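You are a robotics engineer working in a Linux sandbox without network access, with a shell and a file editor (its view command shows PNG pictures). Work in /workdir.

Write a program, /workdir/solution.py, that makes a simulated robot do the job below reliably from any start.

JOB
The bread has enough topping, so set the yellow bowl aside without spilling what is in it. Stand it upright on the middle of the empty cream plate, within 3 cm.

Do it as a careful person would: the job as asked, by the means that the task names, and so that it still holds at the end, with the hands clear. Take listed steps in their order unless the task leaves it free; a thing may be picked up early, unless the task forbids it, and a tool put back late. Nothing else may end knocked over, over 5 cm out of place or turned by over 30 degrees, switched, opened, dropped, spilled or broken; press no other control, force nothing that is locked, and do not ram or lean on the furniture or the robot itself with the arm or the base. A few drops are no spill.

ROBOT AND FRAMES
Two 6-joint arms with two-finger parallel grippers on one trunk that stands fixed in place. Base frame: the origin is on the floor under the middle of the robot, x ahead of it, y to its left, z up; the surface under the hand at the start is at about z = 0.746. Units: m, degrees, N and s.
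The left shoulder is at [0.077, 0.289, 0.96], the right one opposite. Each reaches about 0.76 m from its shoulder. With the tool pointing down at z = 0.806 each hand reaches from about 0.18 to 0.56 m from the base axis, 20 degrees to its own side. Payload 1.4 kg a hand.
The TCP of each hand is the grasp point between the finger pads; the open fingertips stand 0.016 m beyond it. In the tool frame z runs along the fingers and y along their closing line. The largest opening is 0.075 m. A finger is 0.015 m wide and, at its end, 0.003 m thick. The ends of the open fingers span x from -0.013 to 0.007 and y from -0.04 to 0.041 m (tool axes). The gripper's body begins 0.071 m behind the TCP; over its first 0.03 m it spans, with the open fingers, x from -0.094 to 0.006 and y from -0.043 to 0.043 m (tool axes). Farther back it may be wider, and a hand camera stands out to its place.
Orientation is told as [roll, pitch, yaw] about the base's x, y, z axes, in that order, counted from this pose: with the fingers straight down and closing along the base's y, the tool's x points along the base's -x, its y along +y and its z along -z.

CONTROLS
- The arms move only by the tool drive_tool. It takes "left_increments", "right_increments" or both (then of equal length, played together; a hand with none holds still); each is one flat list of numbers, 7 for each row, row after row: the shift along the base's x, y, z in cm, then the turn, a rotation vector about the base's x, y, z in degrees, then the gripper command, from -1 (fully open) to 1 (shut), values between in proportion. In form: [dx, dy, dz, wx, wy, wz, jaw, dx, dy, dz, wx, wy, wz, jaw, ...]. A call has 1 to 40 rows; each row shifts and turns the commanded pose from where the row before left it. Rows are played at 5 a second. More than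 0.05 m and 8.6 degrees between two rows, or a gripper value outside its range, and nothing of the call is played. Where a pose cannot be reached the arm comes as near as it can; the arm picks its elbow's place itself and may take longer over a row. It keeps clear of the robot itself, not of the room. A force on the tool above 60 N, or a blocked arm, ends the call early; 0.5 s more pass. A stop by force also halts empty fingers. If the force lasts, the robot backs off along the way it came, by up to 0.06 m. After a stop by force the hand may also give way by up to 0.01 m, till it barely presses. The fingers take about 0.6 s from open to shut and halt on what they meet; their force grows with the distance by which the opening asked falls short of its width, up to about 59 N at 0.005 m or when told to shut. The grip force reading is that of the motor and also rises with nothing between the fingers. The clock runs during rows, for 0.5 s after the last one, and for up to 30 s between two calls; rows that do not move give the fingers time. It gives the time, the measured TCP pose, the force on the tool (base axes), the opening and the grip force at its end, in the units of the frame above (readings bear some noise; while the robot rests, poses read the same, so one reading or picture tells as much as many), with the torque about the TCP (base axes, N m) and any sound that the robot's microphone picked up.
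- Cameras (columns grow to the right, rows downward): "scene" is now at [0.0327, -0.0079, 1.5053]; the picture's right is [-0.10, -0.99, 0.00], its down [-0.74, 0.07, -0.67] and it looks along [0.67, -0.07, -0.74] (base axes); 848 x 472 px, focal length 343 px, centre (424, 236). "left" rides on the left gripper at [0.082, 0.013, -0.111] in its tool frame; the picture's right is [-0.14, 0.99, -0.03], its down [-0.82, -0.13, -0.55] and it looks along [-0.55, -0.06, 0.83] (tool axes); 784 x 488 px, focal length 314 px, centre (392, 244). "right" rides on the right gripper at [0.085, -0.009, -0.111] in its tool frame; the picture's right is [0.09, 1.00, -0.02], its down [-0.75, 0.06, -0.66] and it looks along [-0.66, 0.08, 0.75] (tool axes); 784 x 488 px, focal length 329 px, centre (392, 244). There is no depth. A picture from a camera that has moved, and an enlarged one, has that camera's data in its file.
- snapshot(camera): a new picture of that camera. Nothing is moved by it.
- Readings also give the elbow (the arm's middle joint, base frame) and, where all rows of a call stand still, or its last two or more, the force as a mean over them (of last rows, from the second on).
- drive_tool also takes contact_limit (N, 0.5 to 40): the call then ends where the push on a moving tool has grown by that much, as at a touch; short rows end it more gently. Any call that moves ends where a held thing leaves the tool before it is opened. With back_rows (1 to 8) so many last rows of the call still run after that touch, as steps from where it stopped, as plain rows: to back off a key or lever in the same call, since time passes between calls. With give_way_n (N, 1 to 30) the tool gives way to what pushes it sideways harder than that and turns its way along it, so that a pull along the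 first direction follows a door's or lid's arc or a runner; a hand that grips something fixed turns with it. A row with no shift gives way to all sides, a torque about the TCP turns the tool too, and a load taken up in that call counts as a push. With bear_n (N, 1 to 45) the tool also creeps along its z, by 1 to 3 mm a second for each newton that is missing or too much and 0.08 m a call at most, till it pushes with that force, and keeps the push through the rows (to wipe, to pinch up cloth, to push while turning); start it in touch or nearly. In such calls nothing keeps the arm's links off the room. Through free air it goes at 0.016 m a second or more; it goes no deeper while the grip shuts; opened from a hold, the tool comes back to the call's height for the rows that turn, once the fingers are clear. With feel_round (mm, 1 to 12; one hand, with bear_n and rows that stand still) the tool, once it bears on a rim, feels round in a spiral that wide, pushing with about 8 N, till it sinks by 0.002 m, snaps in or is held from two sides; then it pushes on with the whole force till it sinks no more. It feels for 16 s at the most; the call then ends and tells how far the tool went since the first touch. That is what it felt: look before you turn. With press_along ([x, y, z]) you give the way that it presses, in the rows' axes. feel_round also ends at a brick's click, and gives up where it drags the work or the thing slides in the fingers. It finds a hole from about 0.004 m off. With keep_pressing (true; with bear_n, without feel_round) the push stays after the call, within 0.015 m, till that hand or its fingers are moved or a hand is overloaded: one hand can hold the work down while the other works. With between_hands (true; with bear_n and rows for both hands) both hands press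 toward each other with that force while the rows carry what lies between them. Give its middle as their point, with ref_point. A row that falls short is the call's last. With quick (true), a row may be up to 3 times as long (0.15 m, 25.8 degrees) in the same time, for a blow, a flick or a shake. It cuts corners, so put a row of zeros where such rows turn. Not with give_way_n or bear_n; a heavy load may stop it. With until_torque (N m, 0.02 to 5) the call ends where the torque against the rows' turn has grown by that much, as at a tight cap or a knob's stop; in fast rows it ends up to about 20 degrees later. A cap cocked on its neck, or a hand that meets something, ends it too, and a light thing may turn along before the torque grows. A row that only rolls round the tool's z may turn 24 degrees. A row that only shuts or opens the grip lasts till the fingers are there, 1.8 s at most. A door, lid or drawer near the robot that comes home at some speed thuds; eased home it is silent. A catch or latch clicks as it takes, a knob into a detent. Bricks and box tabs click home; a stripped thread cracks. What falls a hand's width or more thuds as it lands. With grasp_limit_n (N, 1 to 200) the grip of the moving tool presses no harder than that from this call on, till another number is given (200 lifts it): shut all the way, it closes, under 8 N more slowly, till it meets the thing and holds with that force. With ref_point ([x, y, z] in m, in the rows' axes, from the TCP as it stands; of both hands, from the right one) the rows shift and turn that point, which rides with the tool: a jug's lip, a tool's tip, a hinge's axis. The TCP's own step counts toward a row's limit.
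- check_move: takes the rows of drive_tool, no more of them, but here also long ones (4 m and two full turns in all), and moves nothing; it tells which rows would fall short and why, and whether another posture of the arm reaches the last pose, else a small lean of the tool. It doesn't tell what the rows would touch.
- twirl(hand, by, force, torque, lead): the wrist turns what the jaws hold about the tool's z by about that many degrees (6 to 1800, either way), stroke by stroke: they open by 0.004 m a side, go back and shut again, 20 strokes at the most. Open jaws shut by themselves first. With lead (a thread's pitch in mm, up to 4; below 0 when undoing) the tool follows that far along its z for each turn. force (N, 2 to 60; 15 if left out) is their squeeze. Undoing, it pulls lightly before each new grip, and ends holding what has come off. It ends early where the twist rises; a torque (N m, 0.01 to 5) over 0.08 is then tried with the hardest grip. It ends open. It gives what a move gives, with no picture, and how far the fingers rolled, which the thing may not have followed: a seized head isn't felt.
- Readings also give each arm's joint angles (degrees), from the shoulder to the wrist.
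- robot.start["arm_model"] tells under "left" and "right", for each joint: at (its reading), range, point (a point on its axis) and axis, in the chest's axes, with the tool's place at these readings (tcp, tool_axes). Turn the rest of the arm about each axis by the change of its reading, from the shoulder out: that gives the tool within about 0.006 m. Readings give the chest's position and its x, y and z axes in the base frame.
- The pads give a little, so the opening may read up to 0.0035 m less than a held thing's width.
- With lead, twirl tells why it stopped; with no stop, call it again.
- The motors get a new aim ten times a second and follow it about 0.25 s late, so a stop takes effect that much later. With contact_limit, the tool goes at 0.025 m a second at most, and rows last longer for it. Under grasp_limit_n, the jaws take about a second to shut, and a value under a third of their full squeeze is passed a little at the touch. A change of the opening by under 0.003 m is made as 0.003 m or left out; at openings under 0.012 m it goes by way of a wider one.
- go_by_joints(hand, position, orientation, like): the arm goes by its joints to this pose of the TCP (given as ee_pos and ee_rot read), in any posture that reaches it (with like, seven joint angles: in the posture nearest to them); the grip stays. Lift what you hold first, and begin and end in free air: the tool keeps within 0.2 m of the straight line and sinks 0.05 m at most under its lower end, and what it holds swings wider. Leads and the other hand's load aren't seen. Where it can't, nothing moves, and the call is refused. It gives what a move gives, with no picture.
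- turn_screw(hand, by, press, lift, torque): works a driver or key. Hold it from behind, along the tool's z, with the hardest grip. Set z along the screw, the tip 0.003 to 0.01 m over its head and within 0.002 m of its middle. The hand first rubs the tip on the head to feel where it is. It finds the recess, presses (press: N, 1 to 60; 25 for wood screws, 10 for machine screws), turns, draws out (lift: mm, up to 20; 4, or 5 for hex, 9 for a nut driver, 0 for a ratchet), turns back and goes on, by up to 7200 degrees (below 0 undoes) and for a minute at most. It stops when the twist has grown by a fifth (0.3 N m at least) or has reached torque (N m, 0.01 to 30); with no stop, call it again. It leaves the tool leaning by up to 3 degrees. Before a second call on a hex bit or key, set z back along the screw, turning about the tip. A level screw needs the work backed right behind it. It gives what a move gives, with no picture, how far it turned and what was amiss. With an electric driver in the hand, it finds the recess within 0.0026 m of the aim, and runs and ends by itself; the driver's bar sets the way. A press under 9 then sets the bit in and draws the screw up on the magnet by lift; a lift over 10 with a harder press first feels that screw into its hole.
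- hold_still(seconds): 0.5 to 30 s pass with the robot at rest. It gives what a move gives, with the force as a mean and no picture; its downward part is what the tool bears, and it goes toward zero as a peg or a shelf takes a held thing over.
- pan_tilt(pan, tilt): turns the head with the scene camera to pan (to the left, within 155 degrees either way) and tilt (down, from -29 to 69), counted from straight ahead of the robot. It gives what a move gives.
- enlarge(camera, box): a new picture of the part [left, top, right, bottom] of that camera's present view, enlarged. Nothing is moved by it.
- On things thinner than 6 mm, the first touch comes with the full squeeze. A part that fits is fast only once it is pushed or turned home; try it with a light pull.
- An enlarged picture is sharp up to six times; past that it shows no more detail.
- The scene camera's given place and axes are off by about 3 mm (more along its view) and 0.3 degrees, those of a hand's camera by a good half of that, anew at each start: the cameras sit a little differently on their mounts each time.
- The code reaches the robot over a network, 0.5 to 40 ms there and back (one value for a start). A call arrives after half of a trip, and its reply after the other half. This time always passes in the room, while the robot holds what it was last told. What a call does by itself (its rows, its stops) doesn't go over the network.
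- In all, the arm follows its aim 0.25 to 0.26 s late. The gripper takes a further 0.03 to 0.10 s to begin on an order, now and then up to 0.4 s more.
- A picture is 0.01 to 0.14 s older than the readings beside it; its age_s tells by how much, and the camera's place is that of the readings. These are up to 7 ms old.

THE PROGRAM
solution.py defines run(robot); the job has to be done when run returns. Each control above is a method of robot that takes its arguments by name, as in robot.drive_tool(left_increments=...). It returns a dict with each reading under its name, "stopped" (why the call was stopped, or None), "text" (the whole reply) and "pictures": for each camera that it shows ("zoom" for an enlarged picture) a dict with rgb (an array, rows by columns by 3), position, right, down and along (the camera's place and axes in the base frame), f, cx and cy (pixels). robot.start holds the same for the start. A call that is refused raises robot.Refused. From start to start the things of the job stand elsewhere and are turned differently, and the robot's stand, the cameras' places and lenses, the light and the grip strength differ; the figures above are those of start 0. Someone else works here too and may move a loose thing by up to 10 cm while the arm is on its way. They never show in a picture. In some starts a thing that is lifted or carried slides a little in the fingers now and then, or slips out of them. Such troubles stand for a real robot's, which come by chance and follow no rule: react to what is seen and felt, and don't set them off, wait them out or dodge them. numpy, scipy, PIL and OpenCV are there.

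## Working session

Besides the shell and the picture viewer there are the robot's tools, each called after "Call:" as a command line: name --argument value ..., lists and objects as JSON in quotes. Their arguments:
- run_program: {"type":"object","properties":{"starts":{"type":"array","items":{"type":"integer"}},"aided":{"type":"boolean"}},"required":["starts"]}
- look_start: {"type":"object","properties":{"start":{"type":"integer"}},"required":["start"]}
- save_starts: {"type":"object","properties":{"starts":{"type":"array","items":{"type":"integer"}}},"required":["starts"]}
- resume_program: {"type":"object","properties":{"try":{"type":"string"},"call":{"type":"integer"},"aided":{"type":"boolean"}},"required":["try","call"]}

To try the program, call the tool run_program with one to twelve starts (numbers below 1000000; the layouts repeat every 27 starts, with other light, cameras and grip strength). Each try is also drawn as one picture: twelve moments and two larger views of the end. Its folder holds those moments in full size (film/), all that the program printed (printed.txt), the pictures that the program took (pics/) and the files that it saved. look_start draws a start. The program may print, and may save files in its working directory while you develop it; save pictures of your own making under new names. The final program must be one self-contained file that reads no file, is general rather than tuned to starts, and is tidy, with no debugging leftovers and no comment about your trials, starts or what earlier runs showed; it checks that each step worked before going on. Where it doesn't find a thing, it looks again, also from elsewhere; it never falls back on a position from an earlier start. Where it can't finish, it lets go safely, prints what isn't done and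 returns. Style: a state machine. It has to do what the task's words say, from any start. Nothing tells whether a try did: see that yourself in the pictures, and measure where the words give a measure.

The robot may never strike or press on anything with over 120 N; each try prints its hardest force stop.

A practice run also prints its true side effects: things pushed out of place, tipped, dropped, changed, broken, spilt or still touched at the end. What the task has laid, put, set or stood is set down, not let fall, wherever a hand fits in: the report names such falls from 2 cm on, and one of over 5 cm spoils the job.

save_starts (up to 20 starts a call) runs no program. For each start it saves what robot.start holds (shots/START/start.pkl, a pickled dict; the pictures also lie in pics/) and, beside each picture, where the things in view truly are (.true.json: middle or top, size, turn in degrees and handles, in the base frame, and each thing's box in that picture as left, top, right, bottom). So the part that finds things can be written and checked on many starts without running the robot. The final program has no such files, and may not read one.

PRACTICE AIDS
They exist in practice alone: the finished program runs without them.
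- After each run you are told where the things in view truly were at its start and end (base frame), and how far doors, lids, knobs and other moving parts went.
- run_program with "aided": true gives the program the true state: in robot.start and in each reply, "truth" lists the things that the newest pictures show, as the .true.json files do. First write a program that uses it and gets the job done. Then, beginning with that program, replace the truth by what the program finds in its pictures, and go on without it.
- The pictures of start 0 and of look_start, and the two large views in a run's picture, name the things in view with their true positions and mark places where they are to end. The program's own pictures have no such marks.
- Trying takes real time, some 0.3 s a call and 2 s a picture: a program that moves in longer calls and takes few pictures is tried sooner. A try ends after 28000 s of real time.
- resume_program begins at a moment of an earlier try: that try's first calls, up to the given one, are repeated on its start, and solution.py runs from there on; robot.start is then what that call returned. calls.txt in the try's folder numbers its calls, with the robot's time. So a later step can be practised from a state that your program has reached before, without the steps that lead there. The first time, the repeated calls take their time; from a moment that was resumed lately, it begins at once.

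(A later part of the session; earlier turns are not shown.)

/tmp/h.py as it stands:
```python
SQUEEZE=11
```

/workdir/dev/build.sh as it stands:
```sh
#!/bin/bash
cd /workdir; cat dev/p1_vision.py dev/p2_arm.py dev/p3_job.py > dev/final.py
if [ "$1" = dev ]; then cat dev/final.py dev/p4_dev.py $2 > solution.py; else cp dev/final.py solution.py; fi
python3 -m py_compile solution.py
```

```bash
cd /workdir && cat dev/p3_job.py
```

```text
# ---------------------------------------------------------------- the job

PINCH_DEPTH = 0.018   # of the TCP under the rim: deep, yet clear of the chips on the bowl's floor
LEAST_DEPTH = 0.008   # a hold that has slid to less than this is taken anew
STRADDLE = 0.031      # opening with which the fingers pass the wall
WALL_GAPS = (0.002, 0.010)  # openings read while the wall alone is between the pads
CARRY_HEIGHT = 0.035  # of the bowl's underside over the table, and near the plate over its floor
CLEAR_HEIGHT = 0.125  # of the TCP over the table, where the fingers pass above the bowl
SAG = 0.006           # by which a loaded hand stays under its command
LEG = 0.14            # longest stretch carried without a look at the bowl
CENTRED, ALLOWED = 0.021, 0.030  # offset from the plate's middle: aimed at, and at the most
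MOVED = 0.022         # sightings of a thing at rest differ by less than this
UPRIGHT = 5           # largest measured tilt of a bowl that stands on its whole foot
MAX_PICKS, MAX_STOPS, MAX_STEPS = 10, 8, 220


@dataclass
class Grip:
    """A way to pinch the wall on the half of the bowl that faces the arm."""
    side: int      # 1: to the right of the point nearest the arm, -1: to the left of it
    around: float  # how far round the rim from that point
    swing: float   # lean of the hand back along the wall, which adds reach

    def pose(self, hand, bowl):
        tilt = turn(swing_onto(UP, bowl.axis))
        frame = tilt @ turn((hand.linkage.bearing(bowl.rim) + 180 + self.side * self.around) * UP)
        astride = -np.array([[0, self.side, 0], [self.side, 0, 0], [0, 0, 1.0]])
        rotation = frame @ turn([0, WALL_SLOPE, 0]) @ astride @ turn([0, -self.swing, 0])
        return bowl.rim + frame @ [WALL_RADIUS, 0, -PINCH_DEPTH], rotation


@dataclass
class Move:
    """A way to take the bowl to a place. The cost tells how awkward it is."""
    cost: float
    hand: Hand = None
    pick: Grip = None
    put: Grip = None  # the same hold, with the bowl turned
    place: np.ndarray = None

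    def __lt__(self, other):
        return self.cost < other.cost


def foot_of(bowl):
    """The middle of the bowl's foot, at the height of its lowest point."""
    return bowl.rim - BOWL_HEIGHT * bowl.axis - BOWL_FOOT * np.sin(np.radians(bowl.tilt)) * UP


def standing_on(place):
    return Dish(place + BOWL_HEIGHT * UP, UP)


def lean_needed(hand, grip, bowl):
    position, rotation = grip.pose(hand, bowl)
    reach = hand.lean_to_reach(position, rotation, position, (0.0, 0.05))
    return reach[2] if reach else np.inf


class Job:
    """A state machine: each state is a method that returns the next one, or None at the end."""

    def __init__(self, robot):
        self.robot = robot
        self.hands = [Hand(robot, side) for side in ("left", "right")]
        self.hand = self.hands[0]
        self.head = None
        self.table = NOMINAL_TABLE
        self.bowl = self.heap = self.plate = self.clearance = self.move = self.grip = None
        self.at_first = {}    # the clearance and the dark spots as each camera first saw them
        self.held = None      # the bowl in tool axes, while it is in the fingers
        self.taken_at = None  # the tool's rotation when it took the bowl
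        self.origin = None    # where the bowl's foot stood
        self.place = None     # where it is to stand
        self.to_plate = False
        self.route = []
        self.picks = self.stops = self.spilled = 0
        self.trouble = "it took too many steps"

    def run(self):
        state = self.survey
        for _ in range(MAX_STEPS):
            try:
                state = state()
            except (Interrupted, self.robot.Refused) as reason:
                print(f"A move ended early: {reason}")
                state = self.recover
            if state is None:
                return
        self.give_up()

    def over_table(self, point, height):
        return flat(point) + (self.table + height) * UP

    def park_hands(self):
        """Take both hands aside, the working one first."""
        for hand in sorted(self.hands, key=lambda hand: hand is not self.hand):
            self.hand = hand
            hand.park()

    # -- looking

    def lookouts(self):
        """Pictures of the table: by the head in several directions, then by each hand."""
        for head in ((0, 54), (0, 46), (18, 58), (-18, 58)):
            if self.head != head:
                self.robot.pan_tilt(pan=head[0], tilt=head[1])
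                self.head = head
            yield View(self.robot.snapshot(camera="scene")["pictures"]["scene"], "scene")
        for hand in self.hands:
            self.park_hands()
            self.hand = hand
            hand.glide(LOOKOUT[hand.side], FINGERS_DOWN, FAST)
            yield hand.look()

    def close_up(self, view, point, radius=0.13):
        half = min(radius * view.scale(point) / view.size[1], 0.45) * view.size
        middle = np.clip(view.project(point), half, view.size - half)
        box = [int(value) for value in (*(middle - half), *(middle + half))]
        return View(self.robot.enlarge(camera=view.camera, box=box)["pictures"]["zoom"], view.camera)

    def seek_bowl(self, view):
        rough = find_bowl(view, Dish(self.over_table(SHARED, BOWL_HEIGHT), UP), 0.6, 0.003, 3.0)
        close = rough and self.close_up(view, rough.rim)
        bowl = rough and find_bowl(close, rough, 0.08, 0.05)
        if bowl:
            if not self.bowl or apart(bowl.rim, self.bowl.rim) > 2 * MOVED:
                self.heap = find_heap(close, bowl)
            self.bowl = bowl
        return bowl

    def plate_guesses(self, views):
        """Where the plate may be, and within what distance: in the open, or else under the bowl."""
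        anywhere = Dish(self.over_table(SHARED, PLATE_HEIGHT), UP)
        for view in views:
            for rim in plate_rims(view, anywhere, 0.55, 0.003, 1.0):
                if bare_share(view, rim) > 0.85:
                    yield rim, 0.04
        yield Dish(self.over_table(self.bowl.rim, PLATE_HEIGHT), UP), 0.14

    def seek_plate(self, view, work_area):
        for picture in (work_area, view):
            picture.hide(BOWL_OUTLINE.pixels(picture, self.bowl), 2)
        for guess, within in self.plate_guesses((work_area, view)):
            close = self.close_up(view, guess.rim)
            close.hide(BOWL_OUTLINE.pixels(close, self.bowl), 4)
            for plate in plate_rims(close, guess, within, 0.01, 1.0):
                if plate.seen > 0.7 * plate.showing:
                    self.plate = plate
                    return plate
        return None

    def look_at_held(self):
        """Measure how the bowl sits in the fingers. Returns the picture, or None if it is lost."""
        hand = self.hand
        if hand.gap < WALL_GAPS[0]:
            return None
        expected = Dish(hand.position + hand.rotation @ self.held.rim, hand.rotation @ self.held.axis)
        view = hand.look()
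        self.bowl = find_bowl(view, expected, 0.08) or expected
        self.note_hold()
        view.hide(BOWL_OUTLINE.pixels(view, self.bowl), 5)
        return view if self.hold_depth() > -FINGERTIP else None

    def note_hold(self):
        hand = self.hand
        self.held = Dish((self.bowl.rim - hand.position) @ hand.rotation, self.bowl.axis @ hand.rotation)

    def hold_depth(self):
        return self.held.rim @ self.held.axis

    def count_spilled(self, view):
        """How many chip-like spots lie where the table was bare at first."""
        spots = find_chips(view, self.over_table(SHARED, 0.0), 0.35)
        bare, old_spots = self.at_first.setdefault(view.camera, (self.clearance, spots))
        return sum(bare.at(spot) > 0.02 and all(apart(spot, old) > 0.02 for old in old_spots)
                   for spot in spots)

    # -- planning

    def room_at(self, point):
        return min(self.clearance.at(point), apart(point, self.plate.rim) - PLATE_RADIUS)

    def best_move(self, bowl, heap, place):
        """The least awkward way to take a bowl to a place, with the fingers far from its heap."""
        best = Move(np.inf)
        for hand, side, swing in product(self.hands, (1, -1), (15, 22, 28)):
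            put = Grip(side, swing, swing)  # with the bowl turned like this the arm reaches farthest
            least = 0.7 * lean_needed(hand, put, standing_on(place))
            least += ((swing - 15) / 8) ** 2 + 3 * apart(bowl.rim, hand.linkage.base)
            for around in range(0, 121, 15):
                pick = replace(put, around=around)
                position = pick.pose(hand, bowl)[0]
                from_heap = np.linalg.norm(swing_onto(unit(flat(position - bowl.rim)), unit(heap)))
                cost = least + 0.01 * abs(around - swing) + 8 * (self.room_at(position) < 0.025)
                cost += heap.any() * (max(170 - from_heap, 0) / 32) ** 3
                if cost < best.cost:
                    cost += 2 * lean_needed(hand, pick, bowl)
                if cost < best.cost:
                    best = Move(cost, hand, pick, put, place)
        return best

    def best_relay(self, goal):
        """The first of two moves that take the bowl to the goal, with the cost of both."""
        first = self.best_move(self.bowl, self.heap, self.handover_place())
        if not first.hand:
            return first
        waiting = standing_on(first.place)
        heap_in_tool = self.heap @ first.pick.pose(first.hand, self.bowl)[1]

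        def relay(put):
            second = self.best_move(waiting, put.pose(first.hand, waiting)[1] @ heap_in_tool, goal)
            turning = abs(put.around - first.pick.around)
            extra = 2 + 0.01 * turning + lean_needed(first.hand, put, waiting)
            return replace(first, put=put, cost=first.cost + second.cost + extra)

        return min(relay(replace(first.put, around=around)) for around in (0, 30, 60, 90))

    def handover_place(self):
        """A free place on the table that both hands reach."""
        def merit(place):
            stretch = max(apart(place, hand.linkage.base) for hand in self.hands)
            room = min(self.room_at(place), 0.11)
            return 10 * room - 3 * max(stretch, 0.54) - 0.5 * apart(place, self.bowl.rim)

        return max(level_grid(self.over_table(SHARED, 0.0), 0.09, 0.015).reshape(-1, 3), key=merit)

    def head_for(self, place, to_plate):
        """Lay the route from where the bowl is: straight up, then across."""
        self.place, self.to_plate = place, to_plate
        start = foot_of(self.bowl)
        self.route = [start] + self.clearance.route(start, place)
        return self.carry

    def carrying_pose(self, foot):
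        """The tool's pose that holds the bowl as level as reach allows, its foot at a point."""
        rotation = self.grip.pose(self.hand, standing_on(foot))[1]
        rotation = turn(capped(swing_onto(rotation @ self.held.axis, UP), 25)) @ rotation
        position = foot - foot_of(Dish(rotation @ self.held.rim, rotation @ self.held.axis))
        reach = self.hand.lean_to_reach(position, rotation, foot)
        return reach and (reach[0] + BOWL_FOOT * np.sin(np.radians(reach[2])) * UP, reach[1])

    # -- states

    def survey(self):
        """Clear the view and find both dishes."""
        self.park_hands()
        missing = "the yellow bowl"
        for view in self.lookouts():
            if self.seek_bowl(view):
                missing = "the cream plate"
                work_area = self.close_up(view, self.over_table(SHARED, 0.0), 0.28)
                if self.seek_plate(view, work_area):
                    break
        else:
            return self.fail(missing + " was not found")
        self.park_hands()
        if self.picks == 0:
            self.table = (self.bowl.rim[2] - BOWL_HEIGHT + self.plate.rim[2] - PLATE_HEIGHT) / 2
        self.clearance = Clearance(view, self.over_table(SHARED, 0.0), (self.bowl, self.plate))
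        self.spilled = self.count_spilled(work_area)
        return self.judge

    def judge(self):
        """End if the bowl stands upright on the plate's middle."""
        offset = apart(self.bowl.rim, self.plate.rim)
        print(f"The bowl stands {100 * offset:.1f} cm from the plate's middle.")
        if self.bowl.tilt > UPRIGHT:
            return self.plan
        self.bowl.axis = UP
        if offset > (CENTRED if self.picks < MAX_PICKS // 2 else ALLOWED):
            return self.plan
        if self.spilled:
            print(f"Not fully done: the bowl is in place, but {self.spilled} chip(s) seem spilled.")
        else:
            print("Done: the bowl stands upright on the middle of the plate, and no spill is seen.")
        return None

    def plan(self):
        """Choose the hand, its grip and where it takes the bowl."""
        self.picks += 1
        if self.picks > MAX_PICKS:
            return self.fail("repeated attempts did not bring it there")
        goal = self.over_table(self.plate.rim, PLATE_FLOOR)
        self.move = min(self.best_move(self.bowl, self.heap, goal), self.best_relay(goal))
        if not np.isfinite(self.move.cost):
            return self.fail("it or the plate is out of reach")
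        self.hand, self.grip = self.move.hand, self.move.pick
        self.place, self.to_plate = self.move.place, self.move.place is goal
        return self.approach

    def approach(self):
        """Bring the fingers down astride the wall in stages, looking at the bowl after each."""
        hand = self.hand
        hand.opening = STRADDLE
        for back, speed, tolerance in ((0.088, FAST, 0.02), (0.051, SLOW, 0.004), (0.0, SLOW, 0.004)):
            position, rotation = self.grip.pose(hand, self.bowl)
            reach = hand.lean_to_reach(position, rotation, position, (0.0, 0.05))
            if not reach:
                return self.withdraw
            goal = position - back * reach[1][:, 2]
            hand.glide(goal, reach[1], speed)
            hand.trim(goal, tolerance)
            seen = find_bowl(hand.look(), self.bowl, 0.008 + 1.4 * tolerance)
            if not seen:
                print("The bowl is not where it was.")
                return self.withdraw
            # The bowl's axis is known, so any lean that the hand sees in it is the hand's own.
            correction = turn(capped(swing_onto(seen.axis, self.bowl.axis), 8 if back else 1))
            hand.skew = hand.read_rotation.T @ correction @ hand.rotation
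            self.bowl.rim = hand.position + correction @ (seen.rim - hand.position)
        hand.trim(self.grip.pose(hand, self.bowl)[0], 0.003)
        if apart(self.bowl.rim, self.plate.rim) > PLATE_RADIUS + BOWL_RADIUS:
            self.table = self.bowl.rim[2] - BOWL_HEIGHT
        return self.pinch

    def pinch(self):
        """Shut gently on the wall and check that it alone is between the pads."""
        for opening, rows in ((0.021, 1), (0.013, 1), (0.0, 4)):
            self.hand.set_opening(opening, rows)
        self.taken_at = self.hand.rotation
        self.note_hold()
        if not self.look_at_held() or self.hand.gap > WALL_GAPS[1]:
            print("The fingers did not get a clean hold of the wall.")
            return self.release
        self.origin = foot_of(self.bowl)
        return self.head_for(self.place, self.to_plate)

    def carry(self):
        """Lift the bowl or take it one stretch farther, then check how it sits."""
        hand, here = self.hand, foot_of(self.bowl)
        if self.hold_depth() < LEAST_DEPTH and self.room_at(here) > BOWL_RADIUS:
            print("The bowl has slid in the fingers; it is set down for a new hold.")
            self.place = here
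            return self.lower
        way = flat(self.route[0] - here)
        legs = np.ceil(np.linalg.norm(way) / LEG + 1e-6)
        across = np.linalg.norm(way) > 0.04
        if across:
            self.grip = self.move.put
        stop = here + way / legs
        near_plate = apart(stop, self.plate.rim) < LEG + 0.02
        pose = self.carrying_pose(self.over_table(stop, CARRY_HEIGHT + near_plate * PLATE_FLOOR))
        if not pose:
            return self.redirect
        hand.glide(pose[0] + SAG * UP, pose[1], CARRYING if across else SLOW)
        hand.trim(flat(hand.position) + pose[0][2] * UP, 0.007)
        if not self.look_at_held():
            return self.recover
        if legs == 1:
            self.route.pop(0)
        if self.route:
            return self.carry
        return self.align if self.to_plate else self.lower

    def align(self):
        """Check with two cameras that the plate lies under the bowl; follow it if it was moved."""
        from_hand = self.look_at_held()
        if not from_hand:
            return self.recover
        from_head = self.close_up(next(self.lookouts()), self.place)
        from_head.hide(BOWL_OUTLINE.pixels(from_head, self.bowl), 10)
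        sightings = (plate_rims(from_head, self.plate, 0.12, 0.004, 1.0)[:1]
                     + plate_rims(from_hand, self.plate, 0.12, 0.01, 1.5)[:1])
        if not sightings:
            print("The plate is not seen under the bowl.")
            return self.redirect
        best = max(sightings, key=lambda plate: plate.seen)
        agreeing = [plate.rim for plate in sightings if apart(plate.rim, best.rim) < MOVED]
        middle = np.mean(agreeing, axis=0)
        self.plate = Dish(self.over_table(middle, PLATE_HEIGHT), UP)
        place = self.over_table(middle, PLATE_FLOOR)
        if apart(place, self.place) < MOVED:
            self.place = place
            return self.lower
        print("The plate has been moved.")
        if lean_needed(self.hand, self.move.put, standing_on(place)) < 5:
            return self.head_for(place, True)
        return self.redirect

    def redirect(self):
        """Take the bowl back to where it stood, to look at the table afresh."""
        if apart(self.place, self.origin) < 0.001:
            return self.lower
        return self.head_for(self.origin, False)

    def lower(self):
        """Bring the bowl to just above its place and centre it there."""
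        hand = self.hand
        on_plate = apart(self.place, self.plate.rim) < PLATE_RADIUS
        pose = self.carrying_pose(self.over_table(self.place, on_plate * PLATE_FLOOR + 0.012))
        if pose:
            hand.glide(*pose)
            if not self.look_at_held():
                return self.recover
            centring = capped(flat(self.place - foot_of(self.bowl)), 0.01)
            hand.glide(hand.aim + centring - 0.003 * UP, rest=0)
        return self.touch_down

    def touch_down(self):
        """Go down in small steps until the hand no longer follows: the bowl then rests."""
        hand = self.hand
        foot = foot_of(Dish(hand.rotation @ self.held.rim, hand.rotation @ self.held.axis))
        heights = [hand.position[2]]
        while hand.aim[2] + foot[2] > self.table - 0.03:
            hand.glide(hand.aim - 0.003 * UP, rest=0)
            heights.append(hand.position[2])
            lag = heights[-1] - hand.aim[2]
            if lag > 0.018 or (lag > 0.010 and len(heights) > 2 and heights[-3] - heights[-1] < 0.002):
                break
        hand.glide(flat(hand.aim) + (hand.position[2] - 0.003) * UP, rest=0)
        return self.release

    def release(self):
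        """Open slowly, so that the bowl settles between the fingers."""
        hand = self.hand
        self.bowl, self.held = Dish(hand.position + hand.rotation @ self.held.rim, UP), None
        self.heap = flat(hand.rotation @ self.taken_at.T @ self.heap)
        for opening in (0.013, 0.023):
            hand.set_opening(opening, 2)
        return self.withdraw

    def withdraw(self):
        """Back off along the fingers, with the wall kept midway between them."""
        hand = self.hand
        rise = self.table + CLEAR_HEIGHT - hand.position[2]
        if rise > 0.035:
            start, out = hand.position, -hand.rotation[:, 2]
            bowl = self.bowl and find_bowl(hand.look(), self.bowl, 0.05)
            if bowl:
                spoke = flat(start - bowl.rim)
                start = start + capped(WALL_RADIUS * unit(spoke) - spoke, 0.008)
            hand.glide(start + 0.008 * out + SAG * UP, rest=0)
            hand.glide(start + 0.038 * out + SAG * UP, rest=0)
        if rise > 0:
            hand.glide(self.over_table(hand.aim, CLEAR_HEIGHT), speed=CARRYING, rest=0)
        return self.survey

    def recover(self):
        """After a stop or a slip, go on from what the fingers and the camera tell."""
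        self.stops += 1
        if self.stops > MAX_STOPS:
            return self.fail("the moves were interrupted again and again")
        self.hand.set_opening(self.hand.opening)
        if self.held and self.look_at_held():
            return self.head_for(self.place, self.to_plate)
        if self.held:
            print("The bowl has slipped out of the fingers.")
            self.held = None
        return self.withdraw

    def fail(self, trouble):
        self.trouble = trouble
        return self.give_up

    def give_up(self):
        """Set down what is held, clear the hand and tell what is left undone."""
        letting_go = [self.touch_down, self.release] if self.held else []
        for step in letting_go + [self.withdraw, self.hand.park]:
            with suppress(Interrupted, self.robot.Refused):
                step()
        print(f"Not done: the bowl is not confirmed on the middle of the plate; {self.trouble}.")


def run(robot):
    Job(robot).run()
```

```bash
cd /workdir && cat dev/p1_vision.py; cat dev/p4_dev.py
```

```text
"""Stand the yellow bowl upright on the middle of the empty cream plate.

The head camera finds both dishes. One hand pinches the bowl's wall at the rim, guided by its
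own camera, carries it low and level, and lowers it until it rests. Where no single hand reaches
both places, the bowl is set down half way and the other hand takes over.
Lengths are in metres; angles are in degrees unless they are joint vectors.
"""
from contextlib import suppress
from dataclasses import dataclass, replace
from itertools import product

import cv2
import numpy as np
from scipy.optimize import least_squares
from scipy.spatial.transform import Rotation

UP = np.array([0.0, 0.0, 1.0])

# The dishes as stacks of rings: (depth under the rim, radius).
BOWL_RINGS = np.array([(0.002, 0.059), (0.012, 0.0563), (0.020, 0.0548), (0.027, 0.0523),
                       (0.034, 0.0481), (0.040, 0.0428), (0.044, 0.035)])
PLATE_RINGS = np.array([(0.001, 0.075), (0.004, 0.074)])
BOWL_RADIUS, BOWL_HEIGHT, BOWL_FOOT = 0.060, 0.050, 0.033
PLATE_RADIUS, PLATE_HEIGHT, PLATE_FLOOR = 0.075, 0.019, 0.010
WALL_RADIUS, WALL_SLOPE = 0.054, 11.5  # where the bowl is pinched; the slope is from the vertical
CHIP_WIDTH = 0.012
NOMINAL_TABLE = 0.75  # only seeds the search; the height is measured


def unit(v):
    return v / np.maximum(np.linalg.norm(v, axis=-1, keepdims=True), 1e-12)


def flat(v):
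    return np.array([v[0], v[1], 0.0])


def apart(a, b):
    """Horizontal distance."""
    return float(np.hypot(a[0] - b[0], a[1] - b[1]))


def turn(rotation_vector):
    return Rotation.from_rotvec(rotation_vector, degrees=True).as_matrix()


def turn_between(start, end):
    return Rotation.from_matrix(end @ start.T).as_rotvec(degrees=True)


def swing_onto(a, b):
    """The shortest turn that takes unit vector a to b, as a rotation vector."""
    cross = np.cross(a, b)
    sine = np.linalg.norm(cross)
    return cross / max(sine, 1e-9) * np.degrees(np.arctan2(sine, a @ b))


def capped(v, limit):
    return v * min(1.0, limit / max(np.linalg.norm(v), 1e-9))


# ---------------------------------------------------------------- seeing

@dataclass
class Dish:
    rim: np.ndarray       # middle of the rim
    axis: np.ndarray      # from the foot to the rim
    showing: float = 0.0  # share of the outline that nothing hides
    seen: float = 0.0     # share of the outline that edges confirm

    @property
    def tilt(self):
        return float(np.linalg.norm(swing_onto(self.axis, UP)))


class View:
    """A picture with its camera."""

    def __init__(self, picture, camera=None):
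        self.camera = camera
        self.origin = np.array(picture["position"], float)
        self.axes = np.array([picture["right"], picture["down"], picture["along"]], float)
        self.focal = picture["f"]
        self.centre = np.array([picture["cx"], picture["cy"]]) - 0.5
        self.rgb = cv2.GaussianBlur(np.asarray(picture["rgb"], np.float32), (0, 0), 0.8)
        self.size = np.array(self.rgb.shape[1::-1])
        warm = self.rgb[..., :2].mean(axis=2)
        self.yellowness = (warm - self.rgb[..., 2]) / (warm + 12)
        self.log_rgb = np.log(self.rgb + 12)
        self.yellow = np.minimum(self.yellowness, 0.33)  # alike on the glossy rim and inside the bowl
        self.shade = -np.log(self.rgb.mean(axis=2) + 30)
        self.cream = self.log_rgb[..., 0] - 0.6 * self.log_rgb[..., 2]
        self.white = np.percentile(self.rgb[::4, ::4].mean(axis=2), 85)
        self.free = np.zeros(self.yellowness.shape, np.uint8)
        self.free[2:-2, 2:-2] = 1

    def project(self, points):
        local = (points - self.origin) @ self.axes.T
        return self.centre + self.focal * local[..., :2] / np.maximum(local[..., 2:], 0.01)

    def ray(self, pixel):
        return unit(np.append((pixel - self.centre) / self.focal, 1.0) @ self.axes)

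    def on_level(self, pixel, z):
        ray = self.ray(pixel)
        return self.origin + ray * (z - self.origin[2]) / min(ray[2], -0.05)

    def scale(self, point):
        """Pixels per metre at a point."""
        return self.focal / max((point - self.origin) @ self.axes[2], 0.03)

    def hide(self, pixels, margin):
        """Disregard the convex patch round these pixels from now on."""
        hull = cv2.convexHull(np.clip(pixels, -5000, 5000).round().astype(np.int32))
        cv2.fillConvexPoly(self.free, hull, 0)
        cv2.polylines(self.free, [hull], True, 0, 2 * margin)

    def shows(self, pixels):
        index = np.clip(pixels, 0, self.size - 1).round().astype(int)
        return self.free[index[..., 1], index[..., 0]] > 0

    @staticmethod
    def sample(layer, pixels):
        pixels = np.clip(pixels, -10, 10000).astype(np.float32)
        return cv2.remap(layer, pixels[..., 0], pixels[..., 1], cv2.INTER_LINEAR,
                         borderMode=cv2.BORDER_REPLICATE)


ANGLES = np.radians(np.arange(0, 360, 3))
RING = np.column_stack([np.cos(ANGLES), np.sin(ANGLES), np.zeros(len(ANGLES))])
LEAST_RIM = 0.35  # share of the plate's rim that has to be seen


def along_loop(points):
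    return np.roll(points, -1, axis=0) - np.roll(points, 1, axis=0)


@dataclass
class Contour:
    """A line that a dish shows in a picture: the outline of a stack of thick rings."""
    rings: np.ndarray  # rows of (depth under the rim, radius)
    swell: float       # half their thickness; below 0 for the inner side
    layer: str         # the View's layer that falls across the line, going outward
    least_fall: float

    def points(self, view, dish):
        """Points of the dish that lie evenly along the line in the picture."""
        upright = (self.rings[:, 1:, None] * RING - self.rings[:, :1, None] * UP).reshape(-1, 3)
        points = dish.rim + upright @ turn(swing_onto(UP, dish.axis)).T
        pixels = view.project(points).astype(np.float32)
        hull = cv2.convexHull(pixels, returnPoints=False).ravel()
        hull = np.append(hull, hull[0])
        lengths = np.append(0, np.cumsum(np.linalg.norm(np.diff(pixels[hull], axis=0), axis=1)))
        evenly = np.linspace(0, lengths[-1], 90, endpoint=False)
        points = np.column_stack([np.interp(evenly, lengths, column) for column in points[hull].T])
        return points + self.swell * unit(np.cross(along_loop(points), points - view.origin))

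    def pixels(self, view, dish):
        return view.project(self.points(view, dish))

    def mask(self, view, dish):
        corners = np.clip(self.pixels(view, dish), -5000, 5000).round().astype(np.int32)
        return cv2.fillConvexPoly(np.zeros_like(view.free), corners, 1) > 0

    def edges(self, view, dish, half):
        """The strongest edges within so many pixels of the line, as matches for Fit.solve."""
        points = self.points(view, dish)
        pixels = view.project(points)
        normals = outward(pixels)
        lines = pixels[:, None] + np.arange(-half, half, 0.5)[:, None] * normals[:, None]
        inner, outer = lines - 1.5 * normals[:, None], lines + 1.5 * normals[:, None]
        layer = getattr(view, self.layer)
        fall = view.sample(layer, inner) - view.sample(layer, outer)
        fall *= view.shows(inner) & view.shows(outer)
        edges = lines[np.arange(len(lines)), fall.argmax(axis=1)]
        valid = fall.max(axis=1) > self.least_fall
        if self.swell < 0:  # the inner side is sharp only on the near half
            valid &= (points - dish.rim) @ (view.origin - dish.rim) > 0
        return np.hstack([points, normals, edges])[valid]


def outward(pixels):
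    return unit(along_loop(pixels)[:, ::-1] * [1, -1])


BOWL_OUTLINE = Contour(BOWL_RINGS, 0.0017, "yellow", 0.07)
BOWL_MOUTH = Contour(BOWL_RINGS[:1], -0.002, "shade", 0.10)
PLATE_OUTLINE = Contour(PLATE_RINGS, 0.0, "cream", 0.035)


@dataclass
class Fit:
    """Fits a dish to a picture. What is known beforehand steadies its height and tilt."""
    view: View
    prior: Dish
    height_doubt: float
    tilt_doubt: float

    def solve(self, dish, matches, tolerance):
        """Move the dish so that its points meet their edges. Returns it, and which of them do."""
        points, normals, edges = np.hsplit(matches, [3, 5])

        def build(x):
            return Dish(dish.rim + x[:3] / 1000, turn(flat(x[3:])) @ dish.axis)

        def misses(x):
            moved = build(x).rim + (points - dish.rim) @ turn(flat(x[3:])).T
            return ((self.view.project(moved) - edges) * normals).sum(axis=1) / tolerance

        def residuals(x):
            guess, miss = build(x), misses(x)
            known = [*swing_onto(guess.axis, self.prior.axis) / self.tilt_doubt,
                     (guess.rim[2] - self.prior.rim[2]) / self.height_doubt]
            return np.append(np.sign(miss) * np.sqrt(np.log1p(miss ** 2)), known)

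        best = least_squares(residuals, np.zeros(5), method="lm", max_nfev=90, ftol=1e-3).x
        return build(best), np.abs(misses(best)) < 1.5

    def trace(self, dish, contours):
        """Fit to the edges near the contours, ever more narrowly. The first is the outline."""
        view = self.view
        for reach in (0.008, 0.005, 0.003):
            half = max(reach * view.scale(dish.rim), 2.5)
            matches = [contour.edges(view, dish, half) for contour in contours]
            if len(matches[0]) < 10:
                return Dish(dish.rim, dish.axis)
            dish, met = self.solve(dish, np.vstack(matches), max(0.8, 0.2 * half))
        showing = view.shows(contours[0].pixels(view, dish))
        return Dish(dish.rim, dish.axis, showing.mean(), met[:len(matches[0])].sum() / len(showing))

    def wrap(self, dish, patch):
        """Fit the bowl's outline round a patch of pixels."""
        hull = cv2.convexHull(patch).reshape(-1, 2)
        for share in (0.3, 0.15, 0.05):
            points = BOWL_OUTLINE.points(self.view, dish)
            normals = outward(self.view.project(points))
            edges = hull[(hull @ normals.T).argmax(axis=0)] + normals
            matches = np.hstack([points, normals, edges])[self.view.shows(edges)]
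            if len(matches) >= 10:
                dish = self.solve(dish, matches, share * BOWL_RADIUS * self.view.scale(dish.rim))[0]
        return dish


def largest_patches(mask):
    """Pixels of the largest patches, and of the two largest together, as a finger may part them."""
    _, labels, stats, _ = cv2.connectedComponentsWithStats(mask.astype(np.uint8))
    order = 1 + np.argsort(-stats[1:, cv2.CC_STAT_AREA])[:4]
    patches = [np.argwhere(labels == label)[:, ::-1].astype(np.int32) for label in order]
    return patches + [np.vstack(patches[:2])] if len(patches) > 1 else patches


def find_bowl(view, expected, within, height_doubt=0.03, tilt_doubt=15.0):
    """The yellow thing that best fits the bowl's shape within some distance of where expected."""
    yellow = view.yellowness > 0.45
    rough = Fit(view, expected, height_doubt, tilt_doubt / 3)
    fine = replace(rough, tilt_doubt=tilt_doubt)
    guesses = [expected]
    for patch in largest_patches(yellow):
        rim = view.on_level(patch.mean(axis=0), expected.rim[2] - 0.015) + 0.015 * UP
        large = len(patch) > max(0.5 * (BOWL_RADIUS * view.scale(rim)) ** 2, 60)
        if large and apart(rim, expected.rim) < within + BOWL_RADIUS:
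            guesses.append(rough.wrap(Dish(rim, expected.axis), patch))
    bowls = [fine.trace(guess, (BOWL_OUTLINE, BOWL_MOUTH)) for guess in guesses]
    bowls = [bowl for bowl in bowls if bowl.seen > 0.4 and apart(bowl.rim, expected.rim) < within
             and yellow[BOWL_OUTLINE.mask(view, bowl)].mean() > 0.3]
    return max(bowls, key=lambda bowl: bowl.seen, default=None)


def find_heap(view, bowl):
    """The way from the bowl's middle to where its contents lie thickest."""
    dark = (view.rgb[..., 0] < 0.3 * view.white) & (view.yellowness < 0.5)
    dark &= BOWL_MOUTH.mask(view, bowl)
    density = cv2.GaussianBlur(dark.astype(np.float32), (0, 0), 0.007 * view.scale(bowl.rim))
    thickest = np.array(cv2.minMaxLoc(density)[3])
    return flat(view.on_level(thickest, bowl.rim[2] - 0.6 * BOWL_HEIGHT) - bowl.rim) * dark.any()


def level_grid(middle, half, step):
    ticks = np.arange(-half, half + step / 2, step)
    x, y = np.meshgrid(ticks, ticks, indexing="ij")
    return middle + np.stack([x, y, np.zeros_like(x)], axis=-1)


def ring_candidates(view, middle, within, count, step=0.002):
    """Middles of plate-sized rings of edges on the level of `middle`, the likeliest first."""
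    grid = level_grid(middle, within + PLATE_RADIUS + 0.01, step)
    pixels = view.project(grid)
    top = cv2.GaussianBlur(view.sample(view.cream, pixels), (0, 0), 0.7)
    usable = cv2.erode(view.shows(pixels).astype(np.uint8), np.ones((3, 3), np.uint8))
    slopes = np.gradient(top)
    weight = usable / np.maximum(np.hypot(*slopes), 0.03)
    spokes = level_grid(np.zeros(3), PLATE_RADIUS + 0.009, step)
    length = np.linalg.norm(spokes, axis=2) + 1e-9
    band = np.exp(-0.5 * ((length - PLATE_RADIUS) / 0.002) ** 2)
    inward = -spokes * (band / band.sum() / length)[..., None]
    score = sum(cv2.filter2D((slope * weight).astype(np.float32), -1, inward[..., k])
                for k, slope in enumerate(slopes))
    score[np.linalg.norm(grid - middle, axis=2) > within] = 0
    peaks = (score == cv2.dilate(score, np.ones((9, 9), np.uint8))) & (score > 0.04)
    return grid[peaks][np.argsort(-score[peaks])[:count]]


def bare_share(view, plate):
    """Share of the plate's visible floor that is pale and no bluer than the table round it."""
    def colours(radii):
        pixels = view.project(plate.rim + PLATE_RADIUS * radii[:, None, None] * RING)
        free = view.shows(pixels)
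        brightness = view.sample(view.rgb, pixels).mean(axis=-1)
        return brightness[free], view.sample(view.yellowness, pixels)[free]

    light, warmth = colours(np.sqrt(np.linspace(0.02, 0.75, 12)))
    table_light, table_warmth = colours(np.linspace(1.3, 1.9, 5))
    if min(len(light), len(table_light)) < 50:
        return 0.0
    return float(np.mean((light > 0.5 * np.percentile(table_light, 70))
                         & (warmth > np.median(table_warmth) - 0.03)))


def plate_rims(view, expected, within, height_doubt, tilt_doubt):
    """Plate-sized rims near where expected, the best confirmed first."""
    fit = Fit(view, expected, height_doubt, tilt_doubt)
    middles = ring_candidates(view, expected.rim, within, 6)
    plates = [fit.trace(Dish(middle, UP), (PLATE_OUTLINE,)) for middle in middles]
    return sorted((plate for plate in plates if plate.seen > LEAST_RIM), key=lambda plate: -plate.seen)


def find_chips(view, middle, within, step=0.0015):
    """Small dark spots on a pale ground on the level of `middle`."""
    grid = level_grid(middle, within, step)
    pixels = view.project(grid)
    light = view.sample(view.rgb, pixels).mean(axis=2) * view.shows(pixels)
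    ground = cv2.medianBlur(light.astype(np.uint8), 33)
    dark = (light < 0.52 * ground) | (ground < 0.3 * view.white)
    _, _, stats, centres = cv2.connectedComponentsWithStats(dark.astype(np.uint8))
    sizes = stats[:, cv2.CC_STAT_AREA] * (step / CHIP_WIDTH) ** 2
    return [grid[0, 0] + step * flat(centre[::-1]) for centre in centres[(0.15 < sizes) & (sizes < 5)]]


# ==== development wrapper
import pickle as _pk, functools as _ft
np.set_printoptions(precision=4,suppress=True,linewidth=220)
_LOG=open('log.txt','w');_REC=[];_T={}
def _log(*a): print(*a,file=_LOG,flush=True)
def _mm(v): return (np.asarray(v)*1000).round().astype(int).tolist()
def _d(d): return 'None' if d is None else f'{_mm(d.rim)} t{d.tilt:.1f} s{d.seen:.2f}'+(f'/{d.showing:.2f}' if hasattr(d,'showing') else '')
class _Spy:
    def __init__(s,r): s._r=r;s.start=r.start;s.Refused=r.Refused;s.n=0;s.chips=np.zeros((0,4));s.job=None
    def __getattr__(s,name):
        f=getattr(s._r,name)
        def g(**kw):
            s.n+=1;r=f(**kw)
            if name=='drive_tool':
                h=[x for x in s.job.hands if x.side+'_increments' in kw][0];k=h.side
                p=np.array(r[k+'_ee_pos'])
                extra=[l for l in r['text'].split('\n') if not l.startswith(('left','right','chest','head','time'))]
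                _log(f'  #{s.n} {r["time"]} {k[0]} n{len(kw[k+"_increments"])//7} p',_mm(p),'lag',_mm(p-h.aim-np.reshape(kw[k+'_increments'],(-1,7))[:,:3].sum(0)/100),'F',np.round(r[k+'_contact_force']).astype(int).tolist(),'gap',r[k+'_finger_gap'],r[k+'_grip_force'],'q',np.round(r[k+'_joint angles']).astype(int).tolist()[3:],r['stopped'] or '',*extra)
            elif name in('snapshot','enlarge'):
                _T.clear();_T.update({t['name']:t for t in r.get('truth',[]) if t['name']=='yellow bowl' or (t['name']=='plate' and s.job.plate is not None and apart(t['centre'],s.job.plate.rim)<0.12)})
                _log(f'  #{s.n}',name,kw['camera'],*[f"| {n[-5:]} {_mm(t['centre'])} t{t['tilt']} y{t['yaw']}" for n,t in _T.items()])
                if 'yellow bowl' in _T and kw['camera']!='scene':
                    b=_T['yellow bowl'];Rz=turn(b['yaw']*UP)
                    C=np.array([[*((np.array(t['centre'])-b['centre'])@Rz*1000),t['yaw']-b['yaw']] for t in r['truth'] if 'chip' in t['name'] and apart(t['centre'],b['centre'])<0.058]).reshape(-1,4)
                    _REC.append(dict(fn='chips',n=s.n,state=s.state,C=C,out=[t['centre'] for t in r['truth'] if 'chip' in t['name'] and apart(t['centre'],b['centre'])>=0.058]))
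                    if len(C) and len(s.chips):
                        D=C[:,None]-s.chips[None];same=((np.linalg.norm(D[...,:3],axis=2)<3.5)&(np.abs((D[...,3]+180)%360-180)<12)).any(1)
                        _log(f'      chips same {same.sum()}/{len(C)}')
                    s.chips=np.vstack([C,s.chips])[:60]
                s.pic=list(r['pictures'].values())[0];s.cam=kw['camera']
            else: _log(f'  #{s.n}',name,kw)
            return r
        return g
def run(robot):
    spy=_Spy(robot);job=spy.job=Job(spy);G=globals()
    init=View.__init__
    def vinit(v,picture,*a): init(v,picture,*a);v.pic=picture;v.n=spy.n;v.cam=spy.cam;v.truth=dict(_T)
    View.__init__=vinit
    def wrapf(name,show):
        f=G[name]
        def g(view,*a,**k):
            import copy
            args=[(x.rim.copy(),x.axis.copy()) if isinstance(x,Dish) else x for x in a]
            r=f(view,*a,**k);_log('     ',name,show(r))
            _REC.append(dict(fn=name,n=view.n,cam=view.cam,state=spy.state,pic={k:(cv2.imencode('.png',v)[1] if k=='rgb' else v) for k,v in view.pic.items()},origin=view.origin,axes=view.axes,free=cv2.imencode('.png',view.free)[1],args=args,truth=view.truth,tcp=job.hand.position,R=job.hand.rotation,gap=job.hand.gap))
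            return r
        G[name]=g
    wrapf('find_bowl',_d);wrapf('plate_rims',lambda r:' ; '.join(_d(x) for x in r[:3]))
    for name in 'survey plan approach pinch lift carry align redirect lower touch_down release withdraw recover give_up'.split():
        if hasattr(job,name):
            def mk(f,name):
                def g():
                    spy.state=name;_log(name.upper())
                    r=f()
                    if name=='plan': _log('   PLAN',job.hand.side,job.grip,'put',job.move.put.around,'place',_mm(job.place),job.to_plate,'table',round(job.table,4),'heap',_mm(job.heap))
                    if name=='approach': _log('   SKEW',Rotation.from_matrix(job.hand.skew).as_rotvec(degrees=True).round(1),'table',round(job.table,4))
                    if job.held is not None: _log('   HELD',_mm(job.held.rim),job.held.axis.round(2),'depth',round(1000*job.held.rim@job.held.axis,1))
                    return r
                return g
            setattr(job,name,mk(getattr(job,name),name))
    if '_hook' in G: G['_hook'](job,spy)
    try: job.run()
    finally: _pk.dump(_REC,open('rec.pkl','wb'))
```

```bash
cd /workdir && echo "SQUEEZE=20" > /tmp/h.py && dev/build.sh dev /tmp/h.py && tail -3 solution.py && cat dev/slides.py
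```

```text
    try: job.run()
    finally: _pk.dump(_REC,open('rec.pkl','wb'))
SQUEEZE=20
import sys,re,glob,os,collections
S=collections.defaultdict(lambda:[0,0,[]])
for d in sorted(glob.glob('/workdir/runs/0[2-9]*')):
    f=d+'/log.txt'
    if not os.path.exists(f) or 'def _hook' in open(d+'/solution.py').read(): continue
    q=re.findall(r'^SQUEEZE ?= ?(\d+)',open(d+'/solution.py').read(),re.M)[-1];st='';S[q][0]+=1;same=None;dep=None;th=''
    for l in open(f):
        if re.match('[A-Z_]+$',l): st=l.strip();S[q][1]+=st=='PINCH'
        if 'thud' in l: th='T'
        if 'left the tool' in l: S[q][2].append(d.split('/')[-1]+':DROP')
        if 'chips same' in l: same=tuple(map(int,l.split()[-1].split('/')))
        if 'HELD' in l:
            x=float(l.split()[-1])
            if st in('LIFT','CARRY','ALIGN','LOWER') and same and ((same[1]>7 and same[0]<0.25*same[1]) or x<dep-2.5): S[q][2].append(d.split('/')[-1].replace('start','')+f':{same[0]}/{same[1]}{th}({x-dep:.0f})')
            dep=x;same=None;th=''
for q,(n,p,e) in S.items(): print(q,'N runs',n,'picks',p,'events',len(e),*e)
```

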